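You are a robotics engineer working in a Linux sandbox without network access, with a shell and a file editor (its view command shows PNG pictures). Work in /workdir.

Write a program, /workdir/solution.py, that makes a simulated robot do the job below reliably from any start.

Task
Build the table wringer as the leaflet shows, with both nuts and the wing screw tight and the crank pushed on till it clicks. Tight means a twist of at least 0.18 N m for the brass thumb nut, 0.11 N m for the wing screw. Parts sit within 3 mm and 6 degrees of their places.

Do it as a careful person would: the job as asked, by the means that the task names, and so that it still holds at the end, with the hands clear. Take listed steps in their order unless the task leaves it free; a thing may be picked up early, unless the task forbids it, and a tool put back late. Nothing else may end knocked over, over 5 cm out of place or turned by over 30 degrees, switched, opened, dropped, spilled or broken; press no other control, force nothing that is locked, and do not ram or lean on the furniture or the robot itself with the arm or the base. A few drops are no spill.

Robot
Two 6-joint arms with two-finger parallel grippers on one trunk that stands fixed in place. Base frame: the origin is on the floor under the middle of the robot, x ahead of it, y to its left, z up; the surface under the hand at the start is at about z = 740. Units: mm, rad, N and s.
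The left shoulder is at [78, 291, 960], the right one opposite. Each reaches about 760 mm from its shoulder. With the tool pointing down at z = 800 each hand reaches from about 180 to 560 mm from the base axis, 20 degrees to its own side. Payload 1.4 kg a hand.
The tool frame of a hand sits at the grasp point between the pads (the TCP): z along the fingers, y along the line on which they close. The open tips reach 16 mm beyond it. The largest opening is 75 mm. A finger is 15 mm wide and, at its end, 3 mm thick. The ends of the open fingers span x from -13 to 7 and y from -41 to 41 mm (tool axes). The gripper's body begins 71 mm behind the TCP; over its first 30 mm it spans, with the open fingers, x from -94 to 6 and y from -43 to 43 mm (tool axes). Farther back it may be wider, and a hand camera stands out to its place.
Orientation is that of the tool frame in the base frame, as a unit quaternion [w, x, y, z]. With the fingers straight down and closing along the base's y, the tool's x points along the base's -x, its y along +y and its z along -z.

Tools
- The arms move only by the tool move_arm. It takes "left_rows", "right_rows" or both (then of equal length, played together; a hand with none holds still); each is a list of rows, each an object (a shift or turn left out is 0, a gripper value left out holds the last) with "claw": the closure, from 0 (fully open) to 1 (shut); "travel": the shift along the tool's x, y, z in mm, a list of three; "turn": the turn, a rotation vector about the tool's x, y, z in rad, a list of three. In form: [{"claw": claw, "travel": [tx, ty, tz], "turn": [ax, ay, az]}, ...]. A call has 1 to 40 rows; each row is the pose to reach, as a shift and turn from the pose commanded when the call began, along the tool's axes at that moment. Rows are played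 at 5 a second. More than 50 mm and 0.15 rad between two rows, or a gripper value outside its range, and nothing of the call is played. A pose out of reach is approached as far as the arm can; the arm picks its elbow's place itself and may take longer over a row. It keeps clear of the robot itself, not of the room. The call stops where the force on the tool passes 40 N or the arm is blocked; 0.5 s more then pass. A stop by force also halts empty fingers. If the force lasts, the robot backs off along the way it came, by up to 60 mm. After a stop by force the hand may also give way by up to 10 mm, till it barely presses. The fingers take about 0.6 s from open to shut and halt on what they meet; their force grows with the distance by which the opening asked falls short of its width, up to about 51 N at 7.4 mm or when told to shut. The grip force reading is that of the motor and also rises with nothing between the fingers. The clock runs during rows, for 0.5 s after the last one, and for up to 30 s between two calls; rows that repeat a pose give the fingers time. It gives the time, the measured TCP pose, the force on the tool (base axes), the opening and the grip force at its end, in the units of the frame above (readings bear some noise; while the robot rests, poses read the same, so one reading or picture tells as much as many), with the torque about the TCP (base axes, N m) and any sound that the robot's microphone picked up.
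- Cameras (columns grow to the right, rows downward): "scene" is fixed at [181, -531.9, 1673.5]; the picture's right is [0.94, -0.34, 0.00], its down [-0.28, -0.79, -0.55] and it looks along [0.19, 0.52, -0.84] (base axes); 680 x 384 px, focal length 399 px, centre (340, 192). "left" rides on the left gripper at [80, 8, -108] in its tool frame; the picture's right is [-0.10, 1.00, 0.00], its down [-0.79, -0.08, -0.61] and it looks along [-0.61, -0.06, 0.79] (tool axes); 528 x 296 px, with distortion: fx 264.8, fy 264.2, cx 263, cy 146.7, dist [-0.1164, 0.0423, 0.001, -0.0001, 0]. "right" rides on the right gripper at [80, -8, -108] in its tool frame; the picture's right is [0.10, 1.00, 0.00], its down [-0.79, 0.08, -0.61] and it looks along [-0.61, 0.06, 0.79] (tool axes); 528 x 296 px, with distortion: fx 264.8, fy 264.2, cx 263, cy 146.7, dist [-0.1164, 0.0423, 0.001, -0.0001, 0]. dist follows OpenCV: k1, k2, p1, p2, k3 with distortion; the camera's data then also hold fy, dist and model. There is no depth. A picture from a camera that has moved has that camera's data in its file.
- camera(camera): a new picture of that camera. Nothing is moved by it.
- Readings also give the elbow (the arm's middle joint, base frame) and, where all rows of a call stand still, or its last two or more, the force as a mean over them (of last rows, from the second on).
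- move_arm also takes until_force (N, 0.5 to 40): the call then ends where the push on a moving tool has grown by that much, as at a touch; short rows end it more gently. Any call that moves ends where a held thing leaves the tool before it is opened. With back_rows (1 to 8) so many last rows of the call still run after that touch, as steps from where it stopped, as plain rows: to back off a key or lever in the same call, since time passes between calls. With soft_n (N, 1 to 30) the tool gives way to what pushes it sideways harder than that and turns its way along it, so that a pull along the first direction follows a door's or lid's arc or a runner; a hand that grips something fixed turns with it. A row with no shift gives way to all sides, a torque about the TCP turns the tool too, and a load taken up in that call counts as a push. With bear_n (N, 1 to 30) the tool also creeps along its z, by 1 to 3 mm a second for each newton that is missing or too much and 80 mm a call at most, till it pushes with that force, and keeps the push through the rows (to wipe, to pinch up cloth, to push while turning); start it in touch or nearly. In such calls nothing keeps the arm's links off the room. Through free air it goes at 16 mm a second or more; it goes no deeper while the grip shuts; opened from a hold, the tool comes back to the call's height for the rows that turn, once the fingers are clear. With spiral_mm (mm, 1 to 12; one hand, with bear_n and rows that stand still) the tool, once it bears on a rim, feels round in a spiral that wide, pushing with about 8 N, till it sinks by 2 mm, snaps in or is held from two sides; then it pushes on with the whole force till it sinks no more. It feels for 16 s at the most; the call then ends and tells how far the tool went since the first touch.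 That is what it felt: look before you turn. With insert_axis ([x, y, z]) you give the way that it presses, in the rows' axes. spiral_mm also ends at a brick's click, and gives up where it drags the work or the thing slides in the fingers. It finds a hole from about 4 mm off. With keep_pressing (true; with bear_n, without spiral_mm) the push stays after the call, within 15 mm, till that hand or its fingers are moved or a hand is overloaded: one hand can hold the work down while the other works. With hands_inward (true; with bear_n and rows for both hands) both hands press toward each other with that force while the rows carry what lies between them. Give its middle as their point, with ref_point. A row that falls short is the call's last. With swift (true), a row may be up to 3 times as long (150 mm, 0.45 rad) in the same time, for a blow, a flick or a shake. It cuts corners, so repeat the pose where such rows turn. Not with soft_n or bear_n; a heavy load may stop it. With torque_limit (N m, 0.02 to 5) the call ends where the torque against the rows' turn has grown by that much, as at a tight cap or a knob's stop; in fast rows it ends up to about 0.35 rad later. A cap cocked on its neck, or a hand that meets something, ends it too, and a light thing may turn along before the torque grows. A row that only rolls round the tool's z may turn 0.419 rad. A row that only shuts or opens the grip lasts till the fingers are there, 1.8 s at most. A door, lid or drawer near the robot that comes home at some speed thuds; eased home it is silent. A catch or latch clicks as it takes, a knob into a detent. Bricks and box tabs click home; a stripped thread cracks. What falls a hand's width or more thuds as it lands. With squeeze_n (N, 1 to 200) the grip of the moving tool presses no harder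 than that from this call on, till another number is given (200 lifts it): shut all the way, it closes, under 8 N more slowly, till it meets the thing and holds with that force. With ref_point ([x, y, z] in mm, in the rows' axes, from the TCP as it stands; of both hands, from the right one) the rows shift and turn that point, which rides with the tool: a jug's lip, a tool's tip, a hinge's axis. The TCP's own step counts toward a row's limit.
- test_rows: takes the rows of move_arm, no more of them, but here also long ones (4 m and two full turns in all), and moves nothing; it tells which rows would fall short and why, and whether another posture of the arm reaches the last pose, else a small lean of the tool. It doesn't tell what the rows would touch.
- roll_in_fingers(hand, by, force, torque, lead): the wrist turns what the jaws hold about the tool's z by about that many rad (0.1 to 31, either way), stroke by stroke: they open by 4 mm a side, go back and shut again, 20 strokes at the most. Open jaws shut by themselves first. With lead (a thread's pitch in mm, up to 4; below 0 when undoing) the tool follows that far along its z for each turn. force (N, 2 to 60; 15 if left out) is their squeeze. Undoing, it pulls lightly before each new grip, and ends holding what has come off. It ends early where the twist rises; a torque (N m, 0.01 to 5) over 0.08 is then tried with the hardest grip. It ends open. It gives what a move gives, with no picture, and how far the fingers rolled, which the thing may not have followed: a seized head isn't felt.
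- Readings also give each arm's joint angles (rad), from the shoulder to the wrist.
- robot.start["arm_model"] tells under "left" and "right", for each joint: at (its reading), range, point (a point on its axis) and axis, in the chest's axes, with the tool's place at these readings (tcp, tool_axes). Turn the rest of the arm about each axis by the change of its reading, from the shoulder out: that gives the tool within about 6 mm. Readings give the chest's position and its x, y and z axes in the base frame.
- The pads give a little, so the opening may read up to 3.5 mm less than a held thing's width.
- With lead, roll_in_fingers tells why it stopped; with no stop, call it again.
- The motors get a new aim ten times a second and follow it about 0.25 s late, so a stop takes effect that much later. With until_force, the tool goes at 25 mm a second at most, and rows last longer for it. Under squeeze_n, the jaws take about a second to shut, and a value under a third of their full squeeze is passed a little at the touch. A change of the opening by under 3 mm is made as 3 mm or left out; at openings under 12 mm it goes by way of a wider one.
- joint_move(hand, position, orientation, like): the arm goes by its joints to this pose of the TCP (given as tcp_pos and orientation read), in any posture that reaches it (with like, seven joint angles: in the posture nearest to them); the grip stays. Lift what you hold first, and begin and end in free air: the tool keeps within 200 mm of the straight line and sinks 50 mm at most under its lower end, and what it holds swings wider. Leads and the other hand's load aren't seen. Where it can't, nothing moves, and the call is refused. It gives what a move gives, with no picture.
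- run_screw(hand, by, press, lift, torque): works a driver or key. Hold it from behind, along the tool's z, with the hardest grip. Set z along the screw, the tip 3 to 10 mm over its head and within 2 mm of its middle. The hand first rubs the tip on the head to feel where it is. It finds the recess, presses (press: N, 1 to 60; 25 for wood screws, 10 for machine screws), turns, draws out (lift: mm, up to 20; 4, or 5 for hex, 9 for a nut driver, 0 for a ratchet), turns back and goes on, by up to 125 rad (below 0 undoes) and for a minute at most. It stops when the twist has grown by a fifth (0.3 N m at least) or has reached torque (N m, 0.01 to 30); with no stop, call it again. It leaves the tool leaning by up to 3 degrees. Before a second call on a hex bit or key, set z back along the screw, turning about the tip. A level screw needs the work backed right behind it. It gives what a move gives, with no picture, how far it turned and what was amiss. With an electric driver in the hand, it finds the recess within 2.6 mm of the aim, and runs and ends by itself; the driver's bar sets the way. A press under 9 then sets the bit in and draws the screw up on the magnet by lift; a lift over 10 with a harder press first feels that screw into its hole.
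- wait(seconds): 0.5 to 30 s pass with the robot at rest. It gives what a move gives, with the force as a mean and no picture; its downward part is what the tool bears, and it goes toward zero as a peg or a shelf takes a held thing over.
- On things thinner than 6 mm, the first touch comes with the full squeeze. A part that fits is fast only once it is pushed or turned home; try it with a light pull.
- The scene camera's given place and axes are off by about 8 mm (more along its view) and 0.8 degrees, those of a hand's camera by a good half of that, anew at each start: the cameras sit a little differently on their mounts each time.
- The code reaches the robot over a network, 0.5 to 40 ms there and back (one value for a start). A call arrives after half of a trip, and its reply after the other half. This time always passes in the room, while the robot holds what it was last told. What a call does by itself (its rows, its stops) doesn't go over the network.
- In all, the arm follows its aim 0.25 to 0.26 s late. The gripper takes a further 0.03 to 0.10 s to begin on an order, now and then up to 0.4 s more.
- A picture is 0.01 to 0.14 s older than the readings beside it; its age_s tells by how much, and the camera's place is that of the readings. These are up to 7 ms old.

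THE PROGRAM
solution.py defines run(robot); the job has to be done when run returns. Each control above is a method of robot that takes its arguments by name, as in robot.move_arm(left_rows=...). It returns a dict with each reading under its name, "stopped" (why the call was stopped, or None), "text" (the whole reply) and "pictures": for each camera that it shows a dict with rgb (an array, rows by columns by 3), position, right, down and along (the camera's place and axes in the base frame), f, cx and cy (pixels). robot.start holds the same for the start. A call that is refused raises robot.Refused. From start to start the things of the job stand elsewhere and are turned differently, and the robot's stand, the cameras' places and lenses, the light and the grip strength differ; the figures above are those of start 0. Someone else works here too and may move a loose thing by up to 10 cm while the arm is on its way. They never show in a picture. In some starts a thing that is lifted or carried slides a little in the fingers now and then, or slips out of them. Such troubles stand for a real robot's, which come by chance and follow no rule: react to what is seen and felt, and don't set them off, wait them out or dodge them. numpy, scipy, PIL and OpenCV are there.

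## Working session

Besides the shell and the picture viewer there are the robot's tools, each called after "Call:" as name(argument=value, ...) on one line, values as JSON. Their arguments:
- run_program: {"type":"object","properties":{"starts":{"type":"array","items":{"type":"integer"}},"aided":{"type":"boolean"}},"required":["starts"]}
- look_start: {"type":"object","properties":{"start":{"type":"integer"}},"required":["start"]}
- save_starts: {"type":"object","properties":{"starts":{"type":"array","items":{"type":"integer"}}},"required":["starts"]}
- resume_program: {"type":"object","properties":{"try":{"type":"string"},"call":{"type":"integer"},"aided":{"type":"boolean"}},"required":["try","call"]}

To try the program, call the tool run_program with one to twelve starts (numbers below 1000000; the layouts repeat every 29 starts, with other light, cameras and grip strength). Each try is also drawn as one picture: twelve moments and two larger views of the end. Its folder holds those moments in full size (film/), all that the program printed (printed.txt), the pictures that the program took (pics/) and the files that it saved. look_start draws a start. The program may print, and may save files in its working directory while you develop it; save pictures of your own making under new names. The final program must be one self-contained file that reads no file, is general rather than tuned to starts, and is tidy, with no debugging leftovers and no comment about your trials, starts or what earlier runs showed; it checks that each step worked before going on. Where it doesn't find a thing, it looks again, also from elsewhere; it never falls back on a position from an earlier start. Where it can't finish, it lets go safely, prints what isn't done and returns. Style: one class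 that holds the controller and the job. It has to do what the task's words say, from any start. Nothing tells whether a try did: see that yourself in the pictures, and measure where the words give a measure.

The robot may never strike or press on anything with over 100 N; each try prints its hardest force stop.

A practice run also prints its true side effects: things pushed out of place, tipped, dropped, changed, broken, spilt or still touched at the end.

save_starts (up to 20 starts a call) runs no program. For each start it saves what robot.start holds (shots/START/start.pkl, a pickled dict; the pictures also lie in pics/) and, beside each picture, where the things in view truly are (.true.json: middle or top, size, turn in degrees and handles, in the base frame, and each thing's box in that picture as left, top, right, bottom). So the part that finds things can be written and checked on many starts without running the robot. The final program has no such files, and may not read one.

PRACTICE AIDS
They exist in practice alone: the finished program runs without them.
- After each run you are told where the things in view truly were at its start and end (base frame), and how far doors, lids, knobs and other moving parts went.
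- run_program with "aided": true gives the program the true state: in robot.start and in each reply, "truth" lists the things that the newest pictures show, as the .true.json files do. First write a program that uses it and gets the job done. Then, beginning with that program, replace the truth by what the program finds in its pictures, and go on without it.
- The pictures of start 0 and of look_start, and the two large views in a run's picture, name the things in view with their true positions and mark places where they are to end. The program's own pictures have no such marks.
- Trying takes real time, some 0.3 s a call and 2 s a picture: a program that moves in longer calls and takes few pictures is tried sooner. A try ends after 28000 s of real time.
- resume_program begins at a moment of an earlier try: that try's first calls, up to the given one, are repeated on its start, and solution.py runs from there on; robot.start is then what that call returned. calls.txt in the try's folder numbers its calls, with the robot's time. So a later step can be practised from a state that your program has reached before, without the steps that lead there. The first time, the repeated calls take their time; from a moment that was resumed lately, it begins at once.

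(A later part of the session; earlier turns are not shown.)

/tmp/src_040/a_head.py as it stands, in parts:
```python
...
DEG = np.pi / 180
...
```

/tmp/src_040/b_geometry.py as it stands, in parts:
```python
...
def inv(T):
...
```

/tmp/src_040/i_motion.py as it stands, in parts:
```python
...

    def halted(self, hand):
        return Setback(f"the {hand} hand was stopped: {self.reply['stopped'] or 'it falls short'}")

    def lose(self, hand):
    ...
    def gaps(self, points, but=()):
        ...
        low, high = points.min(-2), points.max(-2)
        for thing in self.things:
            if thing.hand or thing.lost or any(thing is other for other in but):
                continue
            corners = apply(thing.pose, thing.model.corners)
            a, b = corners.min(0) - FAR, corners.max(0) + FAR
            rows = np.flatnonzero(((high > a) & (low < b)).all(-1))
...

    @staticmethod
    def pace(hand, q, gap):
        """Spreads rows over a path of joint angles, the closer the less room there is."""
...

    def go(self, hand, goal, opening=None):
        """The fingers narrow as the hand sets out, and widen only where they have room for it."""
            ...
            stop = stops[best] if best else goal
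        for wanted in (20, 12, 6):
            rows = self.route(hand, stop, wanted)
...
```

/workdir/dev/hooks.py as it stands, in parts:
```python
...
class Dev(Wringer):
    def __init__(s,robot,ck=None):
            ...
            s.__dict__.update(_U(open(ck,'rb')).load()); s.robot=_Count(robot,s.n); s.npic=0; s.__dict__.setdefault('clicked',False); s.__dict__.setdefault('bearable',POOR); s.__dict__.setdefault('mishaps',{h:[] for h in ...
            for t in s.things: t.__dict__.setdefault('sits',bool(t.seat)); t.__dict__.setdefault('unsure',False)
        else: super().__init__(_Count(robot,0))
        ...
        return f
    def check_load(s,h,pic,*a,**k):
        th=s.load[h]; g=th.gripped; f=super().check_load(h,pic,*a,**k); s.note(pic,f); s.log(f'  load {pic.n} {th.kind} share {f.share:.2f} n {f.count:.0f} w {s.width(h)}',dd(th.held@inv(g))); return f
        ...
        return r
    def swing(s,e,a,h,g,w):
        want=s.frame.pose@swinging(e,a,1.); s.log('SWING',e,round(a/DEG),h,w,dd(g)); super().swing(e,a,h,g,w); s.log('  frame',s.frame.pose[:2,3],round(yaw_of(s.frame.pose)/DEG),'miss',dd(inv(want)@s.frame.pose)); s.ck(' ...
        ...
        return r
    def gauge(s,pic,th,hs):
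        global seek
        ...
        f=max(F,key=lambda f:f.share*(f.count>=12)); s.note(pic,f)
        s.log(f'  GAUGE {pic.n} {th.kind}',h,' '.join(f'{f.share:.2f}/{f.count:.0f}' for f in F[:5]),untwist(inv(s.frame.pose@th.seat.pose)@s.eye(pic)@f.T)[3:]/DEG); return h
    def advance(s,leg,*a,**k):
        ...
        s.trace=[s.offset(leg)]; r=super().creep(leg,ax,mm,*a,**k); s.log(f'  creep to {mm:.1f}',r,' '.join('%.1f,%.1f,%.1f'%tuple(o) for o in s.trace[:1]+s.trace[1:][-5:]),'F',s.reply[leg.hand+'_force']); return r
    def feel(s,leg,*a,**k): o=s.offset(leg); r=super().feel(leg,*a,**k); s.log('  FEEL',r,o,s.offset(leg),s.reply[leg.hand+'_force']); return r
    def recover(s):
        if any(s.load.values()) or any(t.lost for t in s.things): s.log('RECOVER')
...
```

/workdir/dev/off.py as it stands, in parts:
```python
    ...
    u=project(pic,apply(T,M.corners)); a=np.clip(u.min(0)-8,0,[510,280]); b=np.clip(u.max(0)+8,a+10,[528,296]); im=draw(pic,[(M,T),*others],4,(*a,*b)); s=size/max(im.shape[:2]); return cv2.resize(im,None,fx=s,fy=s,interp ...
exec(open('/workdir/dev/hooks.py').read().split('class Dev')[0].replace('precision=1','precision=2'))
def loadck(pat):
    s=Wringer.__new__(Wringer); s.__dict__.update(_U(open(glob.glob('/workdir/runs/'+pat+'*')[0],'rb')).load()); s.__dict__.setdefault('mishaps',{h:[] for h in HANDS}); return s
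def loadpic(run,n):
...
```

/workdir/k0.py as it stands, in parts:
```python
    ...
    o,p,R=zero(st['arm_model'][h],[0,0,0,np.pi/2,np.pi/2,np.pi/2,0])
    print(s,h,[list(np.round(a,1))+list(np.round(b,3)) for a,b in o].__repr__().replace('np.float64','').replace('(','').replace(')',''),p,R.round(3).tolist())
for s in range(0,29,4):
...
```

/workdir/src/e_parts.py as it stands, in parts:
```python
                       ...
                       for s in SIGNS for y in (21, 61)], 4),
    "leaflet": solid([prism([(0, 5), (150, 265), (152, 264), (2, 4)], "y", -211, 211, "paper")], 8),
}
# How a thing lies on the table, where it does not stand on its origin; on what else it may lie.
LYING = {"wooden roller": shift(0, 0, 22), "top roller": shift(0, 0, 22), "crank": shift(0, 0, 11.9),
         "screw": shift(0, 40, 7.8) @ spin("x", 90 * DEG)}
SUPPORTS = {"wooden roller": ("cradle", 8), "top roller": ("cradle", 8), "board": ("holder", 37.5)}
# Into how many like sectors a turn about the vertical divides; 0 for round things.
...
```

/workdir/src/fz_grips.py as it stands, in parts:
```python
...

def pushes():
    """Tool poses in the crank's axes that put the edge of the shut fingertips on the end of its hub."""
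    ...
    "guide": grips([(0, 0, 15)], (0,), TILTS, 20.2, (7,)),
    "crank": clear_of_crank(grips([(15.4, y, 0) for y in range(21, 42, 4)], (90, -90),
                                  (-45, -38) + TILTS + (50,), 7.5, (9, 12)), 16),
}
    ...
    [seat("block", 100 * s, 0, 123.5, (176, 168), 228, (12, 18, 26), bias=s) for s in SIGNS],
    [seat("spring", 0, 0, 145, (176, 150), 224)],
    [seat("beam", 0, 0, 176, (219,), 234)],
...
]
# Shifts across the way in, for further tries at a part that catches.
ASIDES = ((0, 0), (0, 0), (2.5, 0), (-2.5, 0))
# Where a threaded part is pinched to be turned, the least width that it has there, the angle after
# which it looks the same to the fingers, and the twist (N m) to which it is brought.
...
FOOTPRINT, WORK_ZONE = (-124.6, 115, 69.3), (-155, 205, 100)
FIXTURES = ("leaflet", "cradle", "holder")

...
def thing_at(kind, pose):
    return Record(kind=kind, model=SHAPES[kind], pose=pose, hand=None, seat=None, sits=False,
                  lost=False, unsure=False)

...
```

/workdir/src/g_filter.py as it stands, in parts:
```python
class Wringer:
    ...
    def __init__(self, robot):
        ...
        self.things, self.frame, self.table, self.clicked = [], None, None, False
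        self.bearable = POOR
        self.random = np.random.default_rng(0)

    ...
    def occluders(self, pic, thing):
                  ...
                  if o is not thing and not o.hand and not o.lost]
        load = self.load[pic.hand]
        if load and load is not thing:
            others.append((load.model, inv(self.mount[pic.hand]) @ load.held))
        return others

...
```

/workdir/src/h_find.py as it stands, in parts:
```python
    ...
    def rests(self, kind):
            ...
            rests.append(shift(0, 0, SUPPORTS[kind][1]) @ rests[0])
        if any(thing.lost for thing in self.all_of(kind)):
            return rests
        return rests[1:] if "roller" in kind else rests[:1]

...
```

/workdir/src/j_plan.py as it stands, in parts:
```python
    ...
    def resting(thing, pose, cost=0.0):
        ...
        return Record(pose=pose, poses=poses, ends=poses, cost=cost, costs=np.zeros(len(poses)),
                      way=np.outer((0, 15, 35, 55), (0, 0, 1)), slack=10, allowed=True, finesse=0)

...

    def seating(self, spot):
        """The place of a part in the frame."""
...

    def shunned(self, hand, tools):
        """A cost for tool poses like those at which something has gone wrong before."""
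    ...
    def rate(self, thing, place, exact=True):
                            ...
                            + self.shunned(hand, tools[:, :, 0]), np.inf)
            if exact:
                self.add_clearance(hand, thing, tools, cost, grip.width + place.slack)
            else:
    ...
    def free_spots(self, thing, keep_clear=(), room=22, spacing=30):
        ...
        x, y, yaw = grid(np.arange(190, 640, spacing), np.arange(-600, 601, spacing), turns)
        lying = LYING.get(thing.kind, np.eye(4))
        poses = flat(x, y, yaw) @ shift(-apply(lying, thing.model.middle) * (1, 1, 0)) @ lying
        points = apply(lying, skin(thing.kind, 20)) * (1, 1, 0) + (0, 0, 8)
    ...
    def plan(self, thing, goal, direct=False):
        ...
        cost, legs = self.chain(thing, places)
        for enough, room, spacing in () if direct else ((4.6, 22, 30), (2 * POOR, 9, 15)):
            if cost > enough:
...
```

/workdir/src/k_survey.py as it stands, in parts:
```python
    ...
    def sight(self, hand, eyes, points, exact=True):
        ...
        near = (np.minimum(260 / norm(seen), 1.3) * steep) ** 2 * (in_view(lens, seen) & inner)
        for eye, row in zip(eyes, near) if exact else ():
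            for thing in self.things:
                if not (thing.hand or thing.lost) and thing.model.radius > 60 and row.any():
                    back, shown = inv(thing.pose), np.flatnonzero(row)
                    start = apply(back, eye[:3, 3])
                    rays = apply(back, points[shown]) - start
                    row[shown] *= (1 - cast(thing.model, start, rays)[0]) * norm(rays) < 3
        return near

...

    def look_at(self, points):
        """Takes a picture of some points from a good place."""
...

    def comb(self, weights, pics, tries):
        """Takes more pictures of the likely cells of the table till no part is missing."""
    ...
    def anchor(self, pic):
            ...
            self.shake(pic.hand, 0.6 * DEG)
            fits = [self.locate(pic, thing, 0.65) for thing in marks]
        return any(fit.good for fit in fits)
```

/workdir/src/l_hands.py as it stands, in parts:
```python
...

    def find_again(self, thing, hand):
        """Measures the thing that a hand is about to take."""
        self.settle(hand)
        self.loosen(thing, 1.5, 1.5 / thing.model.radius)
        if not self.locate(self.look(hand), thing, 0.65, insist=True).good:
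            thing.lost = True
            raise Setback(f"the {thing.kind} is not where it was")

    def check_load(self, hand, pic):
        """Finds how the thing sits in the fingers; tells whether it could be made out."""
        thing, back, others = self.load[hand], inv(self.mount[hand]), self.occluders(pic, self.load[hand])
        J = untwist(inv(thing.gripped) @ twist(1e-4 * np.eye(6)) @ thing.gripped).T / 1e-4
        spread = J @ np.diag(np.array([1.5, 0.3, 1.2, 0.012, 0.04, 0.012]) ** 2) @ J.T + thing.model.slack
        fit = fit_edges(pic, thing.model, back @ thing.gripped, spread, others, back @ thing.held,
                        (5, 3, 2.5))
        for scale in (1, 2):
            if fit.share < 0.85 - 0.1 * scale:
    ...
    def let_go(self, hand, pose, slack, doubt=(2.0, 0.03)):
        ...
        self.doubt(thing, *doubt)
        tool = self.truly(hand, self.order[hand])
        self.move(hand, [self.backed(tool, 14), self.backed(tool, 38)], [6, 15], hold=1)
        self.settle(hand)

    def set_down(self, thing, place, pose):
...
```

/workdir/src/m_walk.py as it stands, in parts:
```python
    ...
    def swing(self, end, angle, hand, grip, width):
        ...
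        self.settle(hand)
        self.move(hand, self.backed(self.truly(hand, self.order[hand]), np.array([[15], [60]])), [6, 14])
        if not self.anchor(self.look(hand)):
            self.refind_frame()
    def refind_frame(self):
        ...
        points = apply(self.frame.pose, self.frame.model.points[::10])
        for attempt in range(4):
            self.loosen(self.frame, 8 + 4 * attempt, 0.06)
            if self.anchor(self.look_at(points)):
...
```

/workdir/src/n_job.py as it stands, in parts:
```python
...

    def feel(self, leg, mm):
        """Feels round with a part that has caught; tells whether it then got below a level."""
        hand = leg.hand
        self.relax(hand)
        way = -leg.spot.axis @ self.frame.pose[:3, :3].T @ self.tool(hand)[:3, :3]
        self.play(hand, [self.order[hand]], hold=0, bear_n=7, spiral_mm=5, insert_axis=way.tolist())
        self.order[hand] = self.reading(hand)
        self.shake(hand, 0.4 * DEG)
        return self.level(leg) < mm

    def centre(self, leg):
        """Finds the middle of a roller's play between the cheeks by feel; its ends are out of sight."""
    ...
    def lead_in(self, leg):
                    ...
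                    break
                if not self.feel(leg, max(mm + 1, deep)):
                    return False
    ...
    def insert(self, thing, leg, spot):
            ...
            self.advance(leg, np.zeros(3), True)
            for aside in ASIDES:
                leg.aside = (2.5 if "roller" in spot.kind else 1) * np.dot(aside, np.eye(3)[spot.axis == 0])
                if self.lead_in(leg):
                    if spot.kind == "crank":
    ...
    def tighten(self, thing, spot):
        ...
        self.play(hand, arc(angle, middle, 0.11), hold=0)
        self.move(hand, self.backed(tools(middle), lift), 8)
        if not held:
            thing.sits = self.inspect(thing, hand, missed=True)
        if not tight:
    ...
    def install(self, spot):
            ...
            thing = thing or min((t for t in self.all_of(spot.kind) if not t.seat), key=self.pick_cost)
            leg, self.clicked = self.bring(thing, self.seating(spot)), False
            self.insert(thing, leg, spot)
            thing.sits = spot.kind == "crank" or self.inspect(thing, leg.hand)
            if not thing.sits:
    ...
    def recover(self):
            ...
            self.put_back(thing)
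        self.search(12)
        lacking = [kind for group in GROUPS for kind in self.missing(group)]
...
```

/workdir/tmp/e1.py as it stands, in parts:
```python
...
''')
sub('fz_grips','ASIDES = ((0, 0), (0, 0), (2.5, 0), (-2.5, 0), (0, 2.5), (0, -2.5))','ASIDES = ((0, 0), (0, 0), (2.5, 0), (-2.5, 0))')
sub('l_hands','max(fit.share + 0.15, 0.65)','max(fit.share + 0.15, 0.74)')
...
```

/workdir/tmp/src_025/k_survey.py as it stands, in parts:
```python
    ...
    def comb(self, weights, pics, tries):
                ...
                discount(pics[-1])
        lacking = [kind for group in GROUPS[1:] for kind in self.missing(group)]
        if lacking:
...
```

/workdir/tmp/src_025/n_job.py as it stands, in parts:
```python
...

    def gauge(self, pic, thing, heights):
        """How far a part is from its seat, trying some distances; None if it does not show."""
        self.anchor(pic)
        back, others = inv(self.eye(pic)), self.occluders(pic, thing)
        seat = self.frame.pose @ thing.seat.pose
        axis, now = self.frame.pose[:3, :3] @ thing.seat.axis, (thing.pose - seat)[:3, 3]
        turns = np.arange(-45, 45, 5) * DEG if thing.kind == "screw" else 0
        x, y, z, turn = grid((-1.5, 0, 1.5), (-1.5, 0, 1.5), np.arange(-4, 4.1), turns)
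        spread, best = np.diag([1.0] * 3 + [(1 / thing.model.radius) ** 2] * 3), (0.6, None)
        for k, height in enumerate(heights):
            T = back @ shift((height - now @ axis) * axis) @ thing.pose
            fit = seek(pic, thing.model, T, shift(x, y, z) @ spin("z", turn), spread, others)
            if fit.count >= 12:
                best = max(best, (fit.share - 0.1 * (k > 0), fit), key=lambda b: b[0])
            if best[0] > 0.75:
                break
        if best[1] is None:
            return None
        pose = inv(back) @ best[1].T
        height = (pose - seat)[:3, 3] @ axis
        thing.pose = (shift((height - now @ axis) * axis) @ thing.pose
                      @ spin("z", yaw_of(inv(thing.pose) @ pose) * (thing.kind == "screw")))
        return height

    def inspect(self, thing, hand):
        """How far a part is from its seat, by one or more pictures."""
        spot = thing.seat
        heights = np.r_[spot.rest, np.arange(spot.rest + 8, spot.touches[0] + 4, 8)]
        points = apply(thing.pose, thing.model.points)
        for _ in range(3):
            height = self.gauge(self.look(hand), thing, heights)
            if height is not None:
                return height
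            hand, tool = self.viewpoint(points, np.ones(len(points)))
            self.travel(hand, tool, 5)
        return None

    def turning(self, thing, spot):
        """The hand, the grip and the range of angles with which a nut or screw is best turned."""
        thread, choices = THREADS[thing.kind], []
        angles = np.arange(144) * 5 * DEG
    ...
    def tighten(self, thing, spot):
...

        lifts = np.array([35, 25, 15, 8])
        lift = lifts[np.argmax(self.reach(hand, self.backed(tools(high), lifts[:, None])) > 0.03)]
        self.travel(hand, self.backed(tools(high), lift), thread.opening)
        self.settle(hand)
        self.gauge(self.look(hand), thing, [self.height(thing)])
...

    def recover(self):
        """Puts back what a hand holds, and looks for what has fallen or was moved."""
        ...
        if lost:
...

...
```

```bash
cd /workdir; export OMP_NUM_THREADS=1; cat > tmp/t.py <<'E'
exec(open('/workdir/dev/off.py').read())
E=[]
for n in (499,501,504,519):
    p,st=loadpic('040_start112',n); eye=true_tool(p.hand,p.q,st['errors'][p.hand])@st['mount'][p.hand]
    g=p.rgb.mean(2); out=[]
    for c in (20,60,100,440,500):
        col=g[:200,c]; d=np.diff(cv2.GaussianBlur(col[:,None],(1,5),1)[:,0]); r=d.argmax()
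        v=ray(p,np.array([[c,r+.5]]))[0]@eye[:3,:3].T; out.append([(eye[:3,3]+v*(z-eye[2,3])/v[2])[0].round() for z in (850,872)])
    print(n,eye[:3,3].round(),out)
E
python3 tmp/t.py | sed 's/np.float64//g'; cat runs/040_start113/printed.txt; grep -B8 -A4 "no clear way" runs/040_start113/log.txt | sed -e 's/  */ /g' | cut -c1-170; grep -e walks -e next_walk -e PLAN runs/040_start133/log.txt | head -14 | sed -e 's/  */ /g' | cut -c1-170;  awk '$1>=131 && $1<=149' runs/040_start123/log.txt | sed -e 's/  */ /g' | cut -c1-120 | tail -4; grep -v -e meas -e load runs/040_start123/log.txt | awk '$1<131' | sed -e 's/  */ /g' | cut -c1-120 | tail -12
```

```text
499 [ 127. -104.  917.] [[(152.0), (144.0)], [(152.0), (144.0)], [(152.0), (144.0)], [(153.0), (144.0)], [(153.0), (144.0)]]
501 [ 161. -123.  928.] [[(156.0), (157.0)], [(156.0), (158.0)], [(156.0), (158.0)], [(168.0), (166.0)], [(218.0), (202.0)]]
504 [129. -99. 909.] [[(153.0), (144.0)], [(153.0), (144.0)], [(153.0), (144.0)], [(154.0), (145.0)], [(154.0), (145.0)]]
519 [ 129. -102.  914.] [[(152.0), (144.0)], [(152.0), (144.0)], [(152.0), (144.0)], [(153.0), (144.0)], [(189.0), (168.0)]]
Setback: the block does not sit in its place.
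Setback: the right hand finds no clear way.
BUILT
1101 1837s route cpu 1.8 rows 30
1103 1847s meas 1103 guide share 0.99 n 68 sur 0 [-0.7 0.6 0.3] [-0. 0. 0.]
1107 1851s appr calls 3 miss [ 1.2 -0.1 -0.3] F [-6.8, -1.0, 2.8]
1108 1852s shut 19.9 [-9.1, -0.7, 2.7]
1110 1854s load 1110 guide share 0.99 n 67 w 19.9 [-0.1 -0. -1.2] [0.1 0.2 0. ]
1110 1854s route cpu 1.5 rows None
1110 1854s route cpu 1.4 rows None
1110 1854s route cpu 1.5 rows None
1110 1854s SETBACK the right hand finds no clear way
1110 1854s RECOVER
1112 1860s load 1112 guide share 0.99 n 68 w 19.9 [ 0.1 0. -1.4] [-0. 0.4 0. ]
1117 1866s meas 1117 guide share 0.88 n 73 sur 0 [-2.1 -0.3 0.2] [-0. 0. -0.]
1117 1866s INSTALL guide [ 60. -57.6 98. ]
44 54s walks 437 (8.3, [(1, 50), (1, -45), (1, 30), (-1, 25)], ['beam', 'spring', 'board', 'block'], array([434., 206.]), -145)
44 54s PLAN pan left cost 2.4 tilt 30 lean 0 at [ 0. 48.6 13. ] [412.2 587.6 740. ] -> [432.2 232. 760. ] cpu 0.2
44 54s PLAN wooden roller left cost 3.8 tilt 30 lean 0 at [-2.5 0. -4.3] [560. 538.6 770. ] -> [432.2 232. 818. ] cpu 1.0
44 54s walks 508 (9.3, [(1, 50), (1, -50), (1, 40), (-1, 25), (1, -5)], ['beam', 'spring', 'board', 'block'], array([408., 204.]), -145)
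44 54s PLAN pan left cost 2.4 tilt 30 lean 0 at [ 0. 48.6 13. ] [412.2 587.6 740. ] -> [415.6 175.5 760. ] cpu 0.2
44 54s PLAN wooden roller left cost 3.8 tilt 30 lean 0 at [-2.5 0. -4.3] [560. 538.6 770. ] -> [415.6 175.5 818. ] cpu 1.1
44 54s PLAN pan left cost 2.6 tilt 30 lean 0 at [ 0. 48.6 13. ] [412.2 587.6 740. ] -> [372.4 142.3 768. ] cpu 0.4
44 54s PLAN wooden roller left cost 3.8 tilt 30 lean 0 at [-2.5 0. -4.3] [560. 538.6 770. ] -> [372.4 142.3 818. ] cpu 1.4
44 54s walks 1401 (9.5, [(1, 40), (1, -40), (-1, -50), (1, -35), (-1, -35)], ['beam', 'spring', 'board', 'block'], array([440., 179.]), 35)
44 54s PLAN pan left cost 2.2 tilt 20 lean 0 at [ 0. 48.6 13. ] [412.2 587.6 740. ] -> [374.9 148.6 760. ] cpu 0.3
44 54s PLAN wooden roller left cost 4.7 tilt 0 lean 0 at [-20. 0. 0.] [560. 538.6 770. ] -> [374.9 148.6 818. ] cpu 1.2
44 54s PLAN top roller left cost 7.8 tilt 45 lean 0 at [-22.1 0. 2.1] [642. 537. 770.] -> [374.9 148.6 862. ] cpu 0.7
44 54s next_walk cpu 108
44 54s PLAN spring right cost 2.4 tilt 38 lean 0 at [ 1.8 0. 16.6] [390.7 183. 740. ] -> [ 400. -360. 740.] cpu 0.0
142 274s meas 142 beam share 0.99 n 307 sur 1 [-0.2 -0.7 -0.7] [-0.1 -0. -0. ]
145 278s appr calls 2 miss [ 0.2 -0.4 0.3] F [-0.7, 0.3, 3.7]
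149 284s meas 149 beam share 0.99 n 333 sur 1 [-0. -0. 0.7] [-0.1 0.1 -0. ]
149 284s PLAN beam left cost 3.6 tilt 45 lean 0 at [-18.6 0. 10.6] [230.2 -30.6 740. ] -> [280. 600. 740.] cpu 0.1
44 55s PLAN spring right cost 2.0 tilt 10 lean 0 at [ 0.5 0. 16. ] [266.4 0.4 740. ] -> [ 340. -420. 740.] cpu 0.1
51 96s appr calls 2 miss [ 0.5 -0.4 0.5] F [-1.3, -1.6, 3.0]
52 97s shut 11.5 [-1.4, 0.0, 3.8]
67 128s appr calls 1 miss [-0.9 0. 1.2] F [0.4, 0.2, 3.0]
76 144s appr calls 2 miss [-0.3 0. 0.2] F [-1.1, 1.1, 3.2]
85 158s appr calls 2 miss [0.3 0. 0.6] F [-1.1, 3.5, 2.7]
94 171s appr calls 2 miss [-0.4 -0.6 1. ] F [-0.7, -1.1, 2.8]
103 186s appr calls 2 miss [-0.3 -0.5 1.1] F [0.4, 0.5, 2.5]
111 201s appr calls 1 miss [-0.1 -0.4 1.1] F [0.3, 1.7, 3.0]
119 215s appr calls 1 miss [ 1. -0.7 1.2] F [0.3, -0.4, 3.4]
127 230s appr calls 1 miss [-0.3 -0.2 1.7] F [-0.2, 0.5, 3.5]
```

```bash
cd /workdir; sed -n '/^def paint/,/^def cut_out/p;/^def visible_edges/,/^def colour_steps/p' src/f_picture.py; sed -n '/^def solid/,/^def edge_points/p' src/d_shapes.py; ls runs/040_start113 | grep -v "^ck" | tr '\n' ' '; grep -h "GAUGE .* \(spring\|pan\)" runs/03[5-8]*/log.txt runs/040*/log.txt | sed -e 's/  */ /g' | cut -d' ' -f5-9 | sort | tr '\n' ';'
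```

```text
def visible_edges(pic, model, T, others=()):
    """The edge points that should show, and the normals of the edges in the picture."""
    eye = inv(T)[:3, 3]
    X, D = edge_points(model, eye)
    keep = in_view(pic, apply(T, X))
    X, D = X[keep], D[keep]
    sight, depth = X - eye, apply(T, X)[:, 2]
    length, across = norm(sight), np.cross(D, sight)
    aside = unit(across) * (0.45 * depth / pic.focal[0])[:, None]
    rays = np.r_[sight + aside, sight - aside, sight]
    hit, stuff, normal = cast(model, eye, rays)
    own = np.isfinite(hit)
    for other, T2 in others:
        A = inv(T2) @ T
        hit2, stuff2, _ = cast(other, apply(A, eye), rays @ A[:3, :3].T)
        nearer = hit2 < hit
        hit[nearer], own[nearer] = hit2[nearer], False
        stuff = np.where(nearer, stuff2, stuff)
    behind = (np.minimum(hit, 50).reshape(3, -1) - 1) * length
    own, stuff, normal = own.reshape(3, -1), stuff.reshape(3, -1), normal.reshape(3, -1, 3)
    slack = 1.5 + depth / 200
    keep = ((behind[2] > -0.6) & (norm(across) > 0.25 * length) & (behind[:2].min(0) > -2 * slack)
            & (own[:2] & (behind[:2] < 3 * slack)).any(0)
            & ((stuff[0] != stuff[1]) | ((normal[0] * normal[1]).sum(1) < 0.85)
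               | (abs(behind[0] - behind[1]) > 6 * slack)))
    X, D = X[keep], D[keep]
    pixels = project(pic, apply(T, X))
    tangent = project(pic, apply(T, X + 0.1 * D)) - pixels
    normals = unit(tangent[:, ::-1] * (1, -1))
    normals *= np.sign(((project(pic, apply(T, X + aside[keep])) - pixels) * normals).sum(1))[:, None]
    light = (stuff[:2, keep] == "rim") * 1 - (stuff[:2, keep] == "hole")
    sharp = (stuff[0] != stuff[1])[keep] & ((stuff[:2, keep] != "wall").all(0) | light.any(0))
    plain = 1 + 2 * sharp - 0.7 * (stuff[:2, keep] == "black").all(0)
    return Record(points=X, pixels=pixels, normals=normals, plain=plain, rise=light[0] - light[1],
                  weights=np.minimum(norm(tangent) * model.step * 10 / 3, 1))


def colour_steps(pic, edges, reach):
def paint(pic, model, T, border=0):
    """A small image of the model's piece numbers (-1 for none), and its place in the picture."""
    order = np.argsort(-norm(apply(T, model.middles)))
    hulls = {}
    for k in order:
        corners = model.pieces[k].corners
        if model.radii[k] > 120:
            corners = np.concatenate([corners + (c - corners) * f for c in corners
                                      for f in (0, 0.25, 0.5)])
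        points = apply(T, corners)
        points = points[points[:, 2] > 15]
        if len(points) > 2:
            hulls[k] = np.clip(project(pic, points), -150, pic.size + 150)
    if not hulls:
        return np.full((1, 1), -1, "i2"), np.array([-99, -99])
    pixels = np.concatenate(list(hulls.values()))
    origin = np.floor(pixels.min(0)).astype(int) - border
    image = np.full(np.ceil(pixels.max(0) - origin).astype(int)[::-1] + border + 1, -1, "i2")
    for k, hull in hulls.items():
        hull = hull - origin
        hull -= 0.35 * unit(hull - hull.mean(0))
        cv2.fillConvexPoly(image, cv2.convexHull((8 * hull).round().astype("i4")), int(k), shift=3)
    return image, origin


def cut_out(image, origin, shape):
def solid(pieces, step=3.0, rocking=0.0):
    """A model with edge points `step` apart; where it lies, it may rock about its own z."""
    edges = [along(a, b, step) for piece in pieces for a, b in piece.lines]
    for a, b, r0, r1, A in (piece.round for piece in pieces if piece.round):
        for centre, r in ((a, r0), (b, r1)):
            count = max(12, int(2 * np.pi * r / step))
            t = (np.arange(count) + 0.3) * 2 * np.pi / count
            edges.append((centre + r * np.c_[np.cos(t), np.sin(t), 0 * t] @ A.T,
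                          np.c_[-np.sin(t), np.cos(t), 0 * t] @ A.T))
    middles = np.array([(p.corners.max(0) + p.corners.min(0)) / 2 for p in pieces])
    corners = np.concatenate([p.corners for p in pieces])
    low, high = corners.min(0), corners.max(0)
    return Record(pieces=pieces, step=step, corners=corners, low=low, high=high,
                  middle=(low + high) / 2, radius=norm(high - low) / 2, field=None,
                  slack=np.diag([0] * 5 + [rocking ** 2]),
                  points=np.concatenate([e[0] for e in edges]),
                  directions=np.concatenate([e[1] for e in edges]),
                  stuffs=np.array([p.stuff for p in pieces] + [""]), middles=middles,
                  radii=np.array([norm(p.corners - m).max() for p, m in zip(pieces, middles)]))


def edge_points(model, eye):
calls.txt film film.png log.txt ov pics printed.txt solution.py pan [ 0.3 -0.8 1.3];pan [ 0.4 -0.3 0.8];pan [ 0.4 -0.8 1.;pan [ 0.7 -0.4 0.5];pan [ 0.9 -0.7 0.4];pan [ 1.3 -2.9 4.3];pan [-0.2 0.9 1.2] 0.97/351;pan [-0.5 -0.7 -0.1] 0.83/304;pan [-0.8 -0.3 -0. ];pan [-1.1 -0.3 0.2] 0.97/394;pan [-1.1 0.3 1.9] 0.93/362;pan [-1.2 1.7 -1. ];pan [-1.7 -0.5 -0.6] 0.96/300;pan [-1.9 -1.2 -1.2] 0.82/584;pan [0.1 0.1 0.6] 0.98/361;pan [0.2 0.6 0. ];pan [0.4 0.2 0.5] 0.90/457;pan [0.4 1.5 1.6] 0.70/220;pan [0.4 1.6 0.3] 0.86/346;pan [0.6 0.1 0.1] 0.76/332;spring None 0.30/61 0.37/96 0.40/98;spring [ 0.2 0.2 -3.5];spring [ 0.3 -0.4 1.3];spring [ 1.4 -0.8 -2.8];spring [ 1.8 0.7 -0.7];spring [-0. 0.4 -0.7] 0.98/73;spring [-0.1 -0.2 -1.7] 0.96/124;spring [-0.1 0.3 -0.2] 0.97/98;spring [-0.2 -2.1 2.5] 0.99/66;spring [-0.2 0. 1.6] 0.91/48;spring [-1.2 1.1 2. ];spring [-1.3 0.5 -0.7] 0.86/77;spring [-1.4 -0.7 1.9] 0.98/86;spring [-1.4 1.1 -1.8] 0.98/73;spring [-1.8 -0.1 -1.3]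 0.99/106;spring [1.5 0.2 3. ];
```

```bash
cd /workdir; export OMP_NUM_THREADS=1; cat > /tmp/e2.py <<'E'
from ed import *
# --- shelf as an occluder, flipped crank
sub('e_parts','''"paper")], 8),
}''','''"paper")], 8),
}
# The front of the robot's own beam, which may hide things from a hand's camera.
SHELF = solid([box(100, 157, y, y + 80, 800, 843, "black") for y in range(-400, 400, 80)], 40)''')
sub('e_parts','''SUPPORTS =''','''FLIPPED_CRANK = LYING["crank"] @ spin("x", np.pi)
SUPPORTS =''')
sub('g_filter','''        load = self.load[pic.hand]
''','''        load = self.load[pic.hand]
        if inv(back)[0, 3] < SHELF.high[0]:
            others.append((SHELF, back))
''')
sub('g_filter','''        self.bearable = POOR
''','''        self.bearable, self.jolted = POOR, set()
''')
sub('h_find','''        if any(thing.lost for thing in self.all_of(kind)):
            return rests
''','''        if any(thing.lost for thing in self.all_of(kind)):
            return rests + [FLIPPED_CRANK] * (kind == "crank")
''')
sub('j_plan','''        lying = LYING.get(thing.kind, np.eye(4))
        poses = flat''','''        lying = FLIPPED_CRANK if thing.pose[2, 2] < -0.9 else LYING.get(thing.kind, np.eye(4))
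        poses = flat''')
sub('fz_grips','''def pushes():''','''def two_sided(choice):
    """Grips from above, and their mirror images from below."""
    mirrored = np.diag([1, 1, -1, 1]) @ choice.poses @ np.diag([1, -1, 1, 1])
    return joined(choice, Record(**{**vars(choice), "poses": mirrored}))


def pushes():''')
sub('fz_grips','''    "crank": clear_of_crank(grips([(15.4, y, 0) for y in range(21, 42, 4)], (90, -90),
                                  (-45, -38) + TILTS + (50,), 7.5, (9, 12)), 16),''','''    "crank": two_sided(clear_of_crank(grips([(15.4, y, 0) for y in range(21, 42, 4)], (90, -90),
                                            (-45, -38) + TILTS + (50,), 7.5, (9, 12)), 16)),''')
sub('fz_grips','145, (176, 150), 224','145, (176,), 224')
sub('fz_grips','''# Shifts across the way in, for further tries at a part that catches.
ASIDES = ((0, 0), (0, 0), (2.5, 0), (-2.5, 0))''','''# Shifts along the camera's line of sight, for further tries at a part that catches.
ASIDES = (0, 0, 2.5, -2.5)''')
sub('fz_grips','''                  lost=False, unsure=False)''','''                  lost=False, unsure=False, snags=0)''')
sub('fz_grips','''FIXTURES =''','''LANDMARKS = skin("frame", 14)[::4]
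FIXTURES =''')
# --- planning
sub('j_plan','''slack=10, allowed=True, finesse=0)''','''slack=10, allowed=True, finesse=0, wary=False)''')
cut('j_plan','    def seating(','    @staticmethod\n    def backed','''    def seating(self, spot, wary=False):
        """The place of a part in the frame; a wary hand also seeks a good view of the frame."""
        pose, axis = self.frame.pose @ spot.pose, self.frame.pose[:3, :3] @ spot.axis
        swings = np.arange(-90, 91, 10) * DEG
        turns = {"screw": ANY_TURN, "crank": spin("x", swings)}.get(
            spot.kind, ALIKE.get(spot.kind, HALF_TURNS))
        k, drop = grid(range(len(turns)), spot.drops)
        ends = pose @ turns[k]
        way = np.outer(np.linspace(0, spot.free, int(spot.free / 18) + 2), axis)
        allowed = abs(GRIPS["screw"].tilts) <= 50 if spot.kind == "screw" else True
        return Record(pose=pose, poses=shift(np.outer(drop, axis)) @ ends, ends=ends, cost=0.0,
                      costs=2.2 * abs(swings[k]) if spot.kind == "crank" else drop / 45, way=way,
                      slack=6, allowed=allowed, finesse=5, wary=wary and spot.kind != "crank")

''')
sub('j_plan','''    def shunned(self''','''    def raised(self, hand, tool, mm):
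        """A tool pose drawn back upward; where the arm can't keep its attitude, it leans outward."""
        tool = self.backed(tool, mm)
        tips = apply(tool, (0, 0, 16))
        axis = np.cross(unit((tips - shoulder(hand)) * (1, 1, 0)), (0, 0, 1))
        leaning = about(tips, twist(np.outer(np.arange(0, 36, 5) * DEG, np.r_[0, 0, 0, axis]))) @ tool
        return leaning[np.argmax(np.minimum(self.reach(hand, leaning), 0.05))]

    def poor_view(self, hand, tools):
        """A cost for tool poses from which the camera sees little of the frame, or sees it flatly."""
        x, y, z = np.moveaxis(apply(inv(tools @ self.mount[hand]) @ self.frame.pose, LANDMARKS), -1, 0)
        seen = (abs(x) < z) & (abs(y) < 0.55 * z) & (y < np.maximum(abs(x) - 0.15 * z, 0))
        tilt = -np.arcsin(tools[..., 2, 0]) / DEG
        return 2.5 * np.maximum(1 - seen.mean(-1) / 0.35, 0) + 2.5 * (np.maximum(tilt - 5, 0) / 25) ** 2

    def shunned(self''')
sub('j_plan','''            if exact:
                self.add''','''            if place.wary:
                cost[cost < np.inf] += self.poor_view(hand, tools[cost < np.inf, -2])
            if exact:
                self.add''')
sub('j_plan','''((4.6, 22, 30), (2 * POOR, 9, 15))''','''((4.6 + goal.wary, 22, 30), (2 * POOR, 9, 15))''')
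# --- motion
sub('i_motion','''    def halted(self, hand):
''','''    def halted(self, hand):
        self.jolted.add(hand)
''')
cut('i_motion','    def go(self','        for wanted in (20','''    def roomy(self, hand, tool, openings):
        """The nearest pose at or above a pose where the fingers have room to change their opening."""
        stops = np.array([tool] + [self.raised(hand, tool, mm) for mm in (15, 30, 45, 65)])
        room = np.min([self.clearance(hand, stops, w) for w in np.linspace(*openings, 7)], 0)
        best = np.argmax(np.where(self.reach(hand, stops) > 0.01, np.minimum(room, 8), -FAR))
        return stops[best] if best else tool

    def go(self, hand, goal, opening=None):
        """The fingers narrow as the hand sets out, and widen as it arrives."""
        stop, narrow = goal, None if opening is None else min(opening, self.opening[hand])
        if narrow != opening:
            stop = self.roomy(hand, goal, (narrow, opening))
        elif opening is not None:
            here = self.truly(hand, self.order[hand])
            start = self.roomy(hand, here, (self.opening[hand], opening))
            if start is not here:
                self.move(hand, start, 12, hold=0)
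            self.opening[hand] = opening
''')
# --- looking
cut('k_survey','    def look_at(','    def comb(','''    def look_at(self, points, hands=HANDS):
        """Takes a picture of some points from a good place."""
        for _ in range(5):
            hand, tool = self.viewpoint(points, np.ones(len(points)), hands)
            if hand:
                self.travel(hand, tool, 5)
                return self.look(hand)
        raise Setback("no camera can be brought to where it is needed")

''')
sub('k_survey','''        for eye, row in zip(eyes, near) if exact else ():
            for thing in self.things:
                if not (thing.hand or thing.lost) and thing.model.radius > 60 and row.any():
                    back, shown = inv(thing.pose), np.flatnonzero(row)
                    start = apply(back, eye[:3, 3])
                    rays = apply(back, points[shown]) - start
                    row[shown] *= (1 - cast(thing.model, start, rays)[0]) * norm(rays) < 3
''','''        screens = [(SHELF, np.eye(4))] + [(thing.model, inv(thing.pose)) for thing in self.things
                                          if not (thing.hand or thing.lost) and thing.model.radius > 60]
        for (eye, row), (model, back) in product(zip(eyes, near), screens) if exact else ():
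            if row.any():
                start, shown = apply(back, eye[:3, 3]), np.flatnonzero(row)
                rays = apply(back, points[shown]) - start
                row[shown] *= (1 - cast(model, start, rays)[0]) * norm(rays) < 3
''')
sub('k_survey','''            fits = [self.locate(pic, thing, 0.65) for thing in marks]''','''            fits = [self.locate(pic, thing, 0.65) for thing in marks]''')
cut('l_hands','    def find_again(','    def check_load(','''    def find_again(self, thing, hand):
        """Measures the thing that a hand is about to take; if it is hidden from here, from elsewhere."""
        self.settle(hand)
        self.loosen(thing, 1.5, 1.5 / thing.model.radius)
        fit = self.locate(self.look(hand), thing, 0.65, insist=True)
        if not fit.good and fit.count < 20:
            here, opening = self.truly(hand, self.order[hand]), self.opening[hand]
            pic = self.look_at(apply(thing.pose, thing.model.points), [hand])
            fit = self.locate(pic, thing, 0.65, insist=True)
            self.travel(hand, here, opening)
            self.settle(hand)
        if not fit.good:
            thing.lost = True
            raise Setback(f"the {thing.kind} is not where it was")

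''')
# --- swing
sub('m_walk','''        self.move(hand, self.backed(self.truly(hand, self.order[hand]), np.array([[15], [60]])), [6, 14])
''','''        tool = self.truly(hand, self.order[hand])
        self.move(hand, [self.backed(tool, 15), self.backed(tool, 50), self.raised(hand, tool, 90)],
                  [6, 14, 14])
''')
sub('m_walk','''        for attempt in range(4):
            self.loosen(self.frame, 8 + 4 * attempt, 0.06)''','''        for mm in (3, 8, 14, 20, 30):
            self.loosen(self.frame, mm, mm / 200)''')
# --- job
cut('n_job','    def feel(','    def centre(','''    def feel(self, leg, mm):
        """Feels round with a part that has caught; tells whether it then sank in below a level."""
        hand = leg.hand
        self.relax(hand)
        way = -leg.spot.axis @ self.frame.pose[:3, :3].T @ self.tool(hand)[:3, :3]
        self.play(hand, [self.order[hand]], hold=0, bear_n=7, spiral_mm=5, insert_axis=way.tolist())
        self.order[hand] = self.reading(hand)
        self.shake(hand, 0.4 * DEG)
        return self.level(leg) < mm and norm(np.cross(self.offset(leg), leg.spot.axis)) < 8

''')
sub('n_job','''if not self.feel(leg, max(mm + 1, deep)):''','''if not self.feel(leg, max(mm - 3, deep)):''')
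sub('n_job','''            for aside in ASIDES:
                leg.aside = (2.5 if "roller" in spot.kind else 1) * np.dot(aside, np.eye(3)[spot.axis == 0])
                if self.lead_in(leg):''','''            sight = (self.tool(leg.hand) @ self.mount[leg.hand])[:3, 2] @ self.frame.pose[:3, :3]
            sight = (2.5, 0, 0) if "roller" in spot.kind else unit(sight * (1 - spot.axis))
            for _ in ASIDES:
                leg.aside = np.multiply(ASIDES[thing.snags % len(ASIDES)], sight)
                thing.snags += 1
                if self.lead_in(leg):''')
cut('n_job','    def gauge(','    def turning(','''    def gauge(self, pic, thing, heights):
        """Measures the way from a part's seat to the part, trying some heights.

        Gives that way, or None, and whether the part would have had to show in its seat."""
        anchored = self.anchor(pic)
        back, others = inv(self.eye(pic)), self.occluders(pic, thing)
        axis = self.frame.pose[:3, :3] @ thing.seat.axis
        turns = np.arange(-45, 45, 5) * DEG if thing.kind == "screw" else 0
        x, y, z, turn = grid((-1.5, 0, 1.5), (-1.5, 0, 1.5), np.arange(-4, 4.1), turns)
        spread = np.diag([1.0] * 3 + [(1 / thing.model.radius) ** 2] * 3) + thing.model.slack
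        fits = []
        for height in heights:
            T = back @ shift((height - self.height(thing)) * axis) @ thing.pose
            fits.append(seek(pic, thing.model, T, shift(x, y, z) @ spin("z", turn), spread, others))
            if fits[-1].share > 0.8 and fits[-1].count > 35:
                break
        merits = [(fit.share - 0.1 * (k > 0)) * (fit.count >= 12) for k, fit in enumerate(fits)]
        if max(merits) <= 0.6:
            return None, anchored and fits[0].count > 30
        pose = inv(back) @ fits[np.argmax(merits)].T
        offset = (inv(self.frame.pose) @ pose - thing.seat.pose)[:3, 3]
        thing.pose = (shift((offset @ thing.seat.axis - self.height(thing)) * axis) @ thing.pose
                      @ spin("z", yaw_of(inv(thing.pose) @ pose) * (thing.kind == "screw")))
        return offset, True

    def inspect(self, thing, hand):
        """Tells whether a part sits in its place; a doubt is settled by views from elsewhere."""
        spot, faults, blanks = thing.seat, 0, 0
        heights = np.r_[spot.rest, np.arange(spot.rest + 8, spot.touches[0] + 4, 8)]
        points = apply(thing.pose, thing.model.points)
        for view in range(7):
            offset, exposed = self.gauge(self.look_at(points) if view else self.look(hand), thing, heights)
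            if offset is None:
                blanks += exposed
            elif offset @ spot.axis < spot.rest + 6 and norm(offset[:2]) < LOOSE.get(thing.kind, np.inf):
                return True
            else:
                faults += 1
            if faults == 2 or blanks == 4:
                break
        thing.lost = not faults
        return False

''')
sub('fz_grips','''# Where a threaded''','''# How far off their seats the parts may lie that nothing centres.
LOOSE = {"pan": 2.4, "spring": 3.0}
# Where a threaded''')
sub('n_job','''        lifts = np.array([35, 25, 15, 8])
        lift = lifts[np.argmax((self.reach(hand, self.backed(tools(middle), lifts[:, None])) > 0.03) | (lifts == 8))]
        self.travel(hand, self.backed(tools(middle), lift), thread.opening)
''','''        self.travel(hand, self.raised(hand, tools(middle), 35), thread.opening)
''')
sub('n_job','''        self.move(hand, self.backed(tools(middle), lift), 8)
        if not held:
            thing.sits = self.inspect(thing, hand, missed=True)''','''        self.move(hand, self.raised(hand, tools(middle), 35), 8)
        if not held:
            thing.sits = self.inspect(thing, hand)''')
sub('n_job','''self.bring(thing, self.seating(spot)), False''','''self.bring(thing, self.seating(spot, wary=True)), False''')
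sub('n_job','''            thing.sits = spot.kind == "crank" or self.inspect(thing, leg.hand)''','''            thing.sits = self.inspect(thing, leg.hand)''')
cut('n_job','    def recover(','        self.search(12)','''    def recover(self):
        """Frees a hand that was stopped, puts back what a hand holds, and finds what is lost."""
        jolted, self.jolted = self.jolted, set()
        for hand in jolted:
            self.move(hand, self.raised(hand, self.tool(hand), 45), 8, until_force=18)
        for thing in filter(None, self.load.values()):
            self.put_back(thing)
        if jolted:
            self.refind_frame()
''')
sub('n_job','''        lacking = [kind''','''        for thing in self.things:
            if thing.lost and thing.seat:
                thing.lost = False
                thing.sits = self.inspect(thing, "left")
        lacking = [kind''')
sub('n_job','tries=5','tries=7')
sub('dev/hooks.py',"s.log(f'  GAUGE {pic.n} {th.kind}',h,","s.log(f'  GAUGE {pic.n} {th.kind}',*h,")
sub('dev/hooks.py',"t.__dict__.setdefault('unsure',False)","t.__dict__.setdefault('unsure',False); t.__dict__.setdefault('snags',0)\n            s.__dict__.setdefault('jolted',set())")
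sub('dev/off.py',"s.__dict__.setdefault('mishaps',{h:[] for h in HANDS}); return s","s.__dict__.setdefault('mishaps',{h:[] for h in HANDS}); s.__dict__.setdefault('jolted',set()); [t.__dict__.setdefault('snags',0) for t in s.things]; return s")
sub('dev/hooks.py',"    def swing(s,","""    def go(s,h,g,*a,**k):
        super().go(h,g,*a,**k); m=(s.reading(h)-s.order[h])[:3,3]
        if norm(m[:2])>7 or abs(m[2])>10: s.log('  ARRIVAL',h,m)
    def swing(s,""")
E
PYTHONPATH=dev python3 /tmp/e2.py; sed -n '/def go/,$p' src/i_motion.py; cat dev/ideal.py | cut -c1-220; cat dev/allideal.sh
```

```text
    def go(self, hand, goal, opening=None):
        """The fingers narrow as the hand sets out, and widen as it arrives."""
        stop, narrow = goal, None if opening is None else min(opening, self.opening[hand])
        if narrow != opening:
            stop = self.roomy(hand, goal, (narrow, opening))
        elif opening is not None:
            here = self.truly(hand, self.order[hand])
            start = self.roomy(hand, here, (self.opening[hand], opening))
            if start is not here:
                self.move(hand, start, 12, hold=0)
            self.opening[hand] = opening
        for wanted in (20, 12, 6):
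            rows = self.route(hand, stop, wanted)
            if rows is not None:
                break
        else:
            raise Setback(f"the {hand} hand finds no clear way")
        if not self.play(hand, self.line(self.order[hand], rows, 48), narrow, 2 * (narrow == opening)):
            raise self.halted(hand)
        if narrow != opening:
            self.set_fingers(hand, opening)
        if stop is not goal:
            self.move(hand, goal, 12)

"""the job's planning on an ideal robot"""
from off import *
RG=np.random.default_rng(int(__import__("os").environ.get("SEED",0)))
class Ideal(Wringer):
    T=0;N=0;V=True
    def say(s,*a):
        if s.V: print(f'{s.T:.0f}s cpu{time.process_time():.0f}',*a,flush=True)
    def reading(s,h): return s.order[h]
    def width(s,h): return s.w[h]
    def play(s,h,orders,opening=None,hold=2,**o):
        orders=list(orders); v=untwist(inv(np.array([s.order[h]]+orders[:-1]))@np.array(orders))
        if not o.get('swift'): assert norm(v[:,:3]).max()<50 and norm(v[:,3:]).max()<.15,v
        m=inverse(h,np.array(orders))[1].min()
        if m<0: s.say('OUT OF REACH',m,sys._getframe(2).f_code.co_name)
        s.order[h]=orders[-1]; s.T+=.2*(len(orders)+hold)+.5; s.N+=1
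        if opening is not None: s.opening[h]=opening; s.w[h]=max(opening,s.expect_w); s.T+=.5
        return True
    def look(s,h): return Record(hand=h)
    def locate(s,*a,**k): return Record(good=True,share=1,count=99)
    def check_load(s,*a,**k): return Record(good=True,share=1,count=99)
    def pick(s,th,leg):
        s.expect_w=GRIPS[th.kind].width; s.picks+=1; return super().pick(th,leg)
    def swing(s,e,a,h,g,w):
        s.expect_w=w; s.say('swing',e,round(a/DEG),h,w); s.swings+=1; super().swing(e,a,h,g,w); s.frame.pose=s.frame.pose@flat(*RG.normal(size=3)*(6,6,.035),0); s.say('  frame',s.frame.pose[:2,3].round(),round(yaw_of(s.f
    def plan(s,th,goal,*a,**k):
        try: L=super().plan(th,goal,*a,**k)
        except Setback:
            a=s.rate(th,s.resting(th,th.pose)); b=s.rate(th,s.resting(th,th.pose),False)
            near=sorted((round(float(norm((o.pose-th.pose)[:2,3]))),o.kind) for o in s.things if o is not th)[:2]
            print('  FAIL',th.kind,'at',th.pose[:3,3].round(),round(yaw_of(th.pose)/DEG),'start',a.rated.min(1),'reach only',b.rated.min(1),'goal',goal.rated.min(1),near,'frame',s.frame.pose[:2,3].round(),round(yaw_of(s.
        g=GRIPS[th.kind]; o=''
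        for l in L:
            k=norm((g.poses-l.grip).reshape(-1,16)).argmin(); o+=f' [{l.hand} {l.cost:.1f} t{g.tilts[k]} l{g.leans[k]} -> {l.end.poses[l.last][:3,3].round()}]'
        s.say('plan',th.kind,th.pose[:2,3].round(),o); return L
    def walks(s,*b):
        t=time.time(); W=super().walks(*b); s.say('walks',len(W),f'{time.time()-t:.1f}s',*[(round(w.cost,1),[(int(e),round(a/DEG)) for e,a in w.swings],[t.kind for t in w.in_way],w.pose[:2,3].round(),round(yaw_of(w.pose)
def ideal(pat):
    s=loadck(pat); s.__class__=Ideal; s.w=dict(s.opening); s.expect_w=0; s.picks=s.swings=0; s.reply={'stopped':None,'left_force':[0,0,0],'right_force':[0,0,0]}
    for t in s.things: t.__dict__.setdefault('sits',bool(t.seat)); t.unsure=False
    s.bearable=POOR; s.clicked=False; s.mishaps={h:[] for h in HANDS}
    if not s.all_of('leaflet'): s.add_thing('leaflet',flat(788,-57,0))
    return s
def click_home(s,c,sp):
    if s.pushing(c,sp) is None: raise Setback('no push')
Ideal.click_home=click_home
def gauge(s,pic,th,h): return h[0]*th.seat.axis
Ideal.gauge=gauge
def collect(s,pics):
    for t in s.things: t.lost=False
Ideal.collect=collect
def tug(s,th):
    s.expect_w=20; p=th.pose; s.picks+=1
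    try: Wringer.tug(s,th)
    except Setback: print('  FAIL tug',th.kind,p[:2,3].round(),round(yaw_of(p)/DEG),'frame',s.frame.pose[:2,3].round(),round(yaw_of(s.frame.pose)/DEG)); raise
    print('  tug',th.kind,p[:2,3].round(),th.pose[:2,3].round(),flush=True)
Ideal.tug=tug
def tighten(s,th,sp):
    w=s.turning(th,sp); s.say('  turning',w and (w.hand,round(w.arc/DEG),round(w.merit))); th.pose=s.frame.pose@sp.pose
Ideal.tighten=tighten
def whole(pat,V=True):
    s=ideal(pat); s.V=V; s.persist(s.place_frame); s.say('placed',s.picks,s.swings); p=s.picks
    for sp in [sp for st in STEPS for sp in st]: s.install(sp)
    s.V=True; s.say(pat[:11],'done picks',p,s.picks,'swings',s.swings,'calls',s.N,s.frame.pose[:2,3].round(),round(yaw_of(s.frame.pose)/DEG))
if __name__=='__main__':
    for p in sys.argv[2:]:
        try: whole(p,int(sys.argv[1]))
        except Setback as e: print(p,'SETBACK',e,flush=True)
#!/bin/bash
cd /workdir/dev; export OMP_NUM_THREADS=1
printf '%s\n' "$@" | xargs -P2 -I{} sh -c 'python3 ideal.py 0 {} 2>&1 | cut -c1-230 | tail -5 > ../tmp/ideal_$(echo {} | tr / _).txt'
for p in "$@"; do cat ../tmp/ideal_$(echo $p | tr / _).txt; done
```

```bash
cd /workdir; export OMP_NUM_THREADS=1; cat > /tmp/e3.py <<'E'
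from ed import *
sub('n_job','''            thing.sits = self.inspect(thing, leg.hand)
''','''            thing.sits = self.inspect(thing, leg.hand) or (spot.kind == "crank" and not thing.lost)
''')
sub('dev/ideal.py',"return h[0]*th.seat.axis","return h[0]*th.seat.axis,True")
E
PYTHONPATH=dev python3 /tmp/e3.py; cat > tmp/t.py <<'E'
exec(open('/workdir/dev/off.py').read())
import os
def state(run,n,ck):
    s=loadck(run+'/ck*'+ck); p,st=loadpic(run,n); s.things=st['things']; s.errors=st['errors']; s.cov=st['cov'].astype(float); s.seen_at=st['seen_at']; s.frame=[t for t in s.things if t.kind=='frame'][0]; s.load=dict.fromkeys(HANDS); return s,p
for run,a in (('040_start113',1201),('040_start114',1150),('040_start124',1265),('040_start123',1247)):
    n=min(k for k in (int(f[:4]) for f in os.listdir(f'/workdir/runs/{run}/ov')) if k>a)
    s,p=state(run,n,'guide'); c=s.all_of('crank')[0]; c.pose=s.frame.pose@STEPS[-1][0].pose; c.seat=STEPS[-1][0]
    print(run,n,s.gauge(p,c,[0,8,16]))
s=loadck('040_start113/ck*survey'); s.errors={h:ARM_USUAL.copy() for h in HANDS}
for kind,pts,op in (('block',ring(5,20)+ring(9,21)[1:],52),('nut',ring(4,13)+ring(8,14)[1:],45)):
  for leans,tilts in (((0,),(40,45,49,52,55)),((0,15,-15),(45,50,55,60)),((0,15,-15,30,-30),(45,50,55,60,65)),((0,15,-15,30,-30,45,-45),(30,40,50,55,60,65,70))):
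    TUGS[kind]=grips(pts,range(0,360,15),tilts,op,(10,13),leans); out=[]
    for yaw in (0,.5,1,1.5):
        best=0
        for d in range(690,760,5):
            t=thing_at(kind,flat(60+d,-290,yaw)); s.things=[t]
            if s.rough_hold(t) is None: break
            best=d
        out.append(best)
    print(kind,max(leans),out,flush=True)
E
time python3 tmp/t.py
```

```text
040_start113 1207 (None, np.True_)
040_start114 1155 (None, np.True_)
040_start124 1271 (None, np.True_)
040_start123 1252 (None, np.True_)
block 0 [725, 720, 720, 720]
block 15 [730, 730, 725, 730]
block 30 [745, 740, 740, 745]
block 45 [745, 740, 740, 745]
nut 0 [710, 710, 710, 710]
nut 15 [715, 710, 710, 715]
nut 30 [715, 710, 710, 715]
nut 45 [715, 710, 710, 715]
real	1m17.705s
user	1m8.724s
sys	0m4.679s
```

```bash
cd /workdir; python3 dev/mix.py 040_start113 1207,1227 040_start114 1155,1172 040_start124 1271,1290
```

```text
(no output)
```

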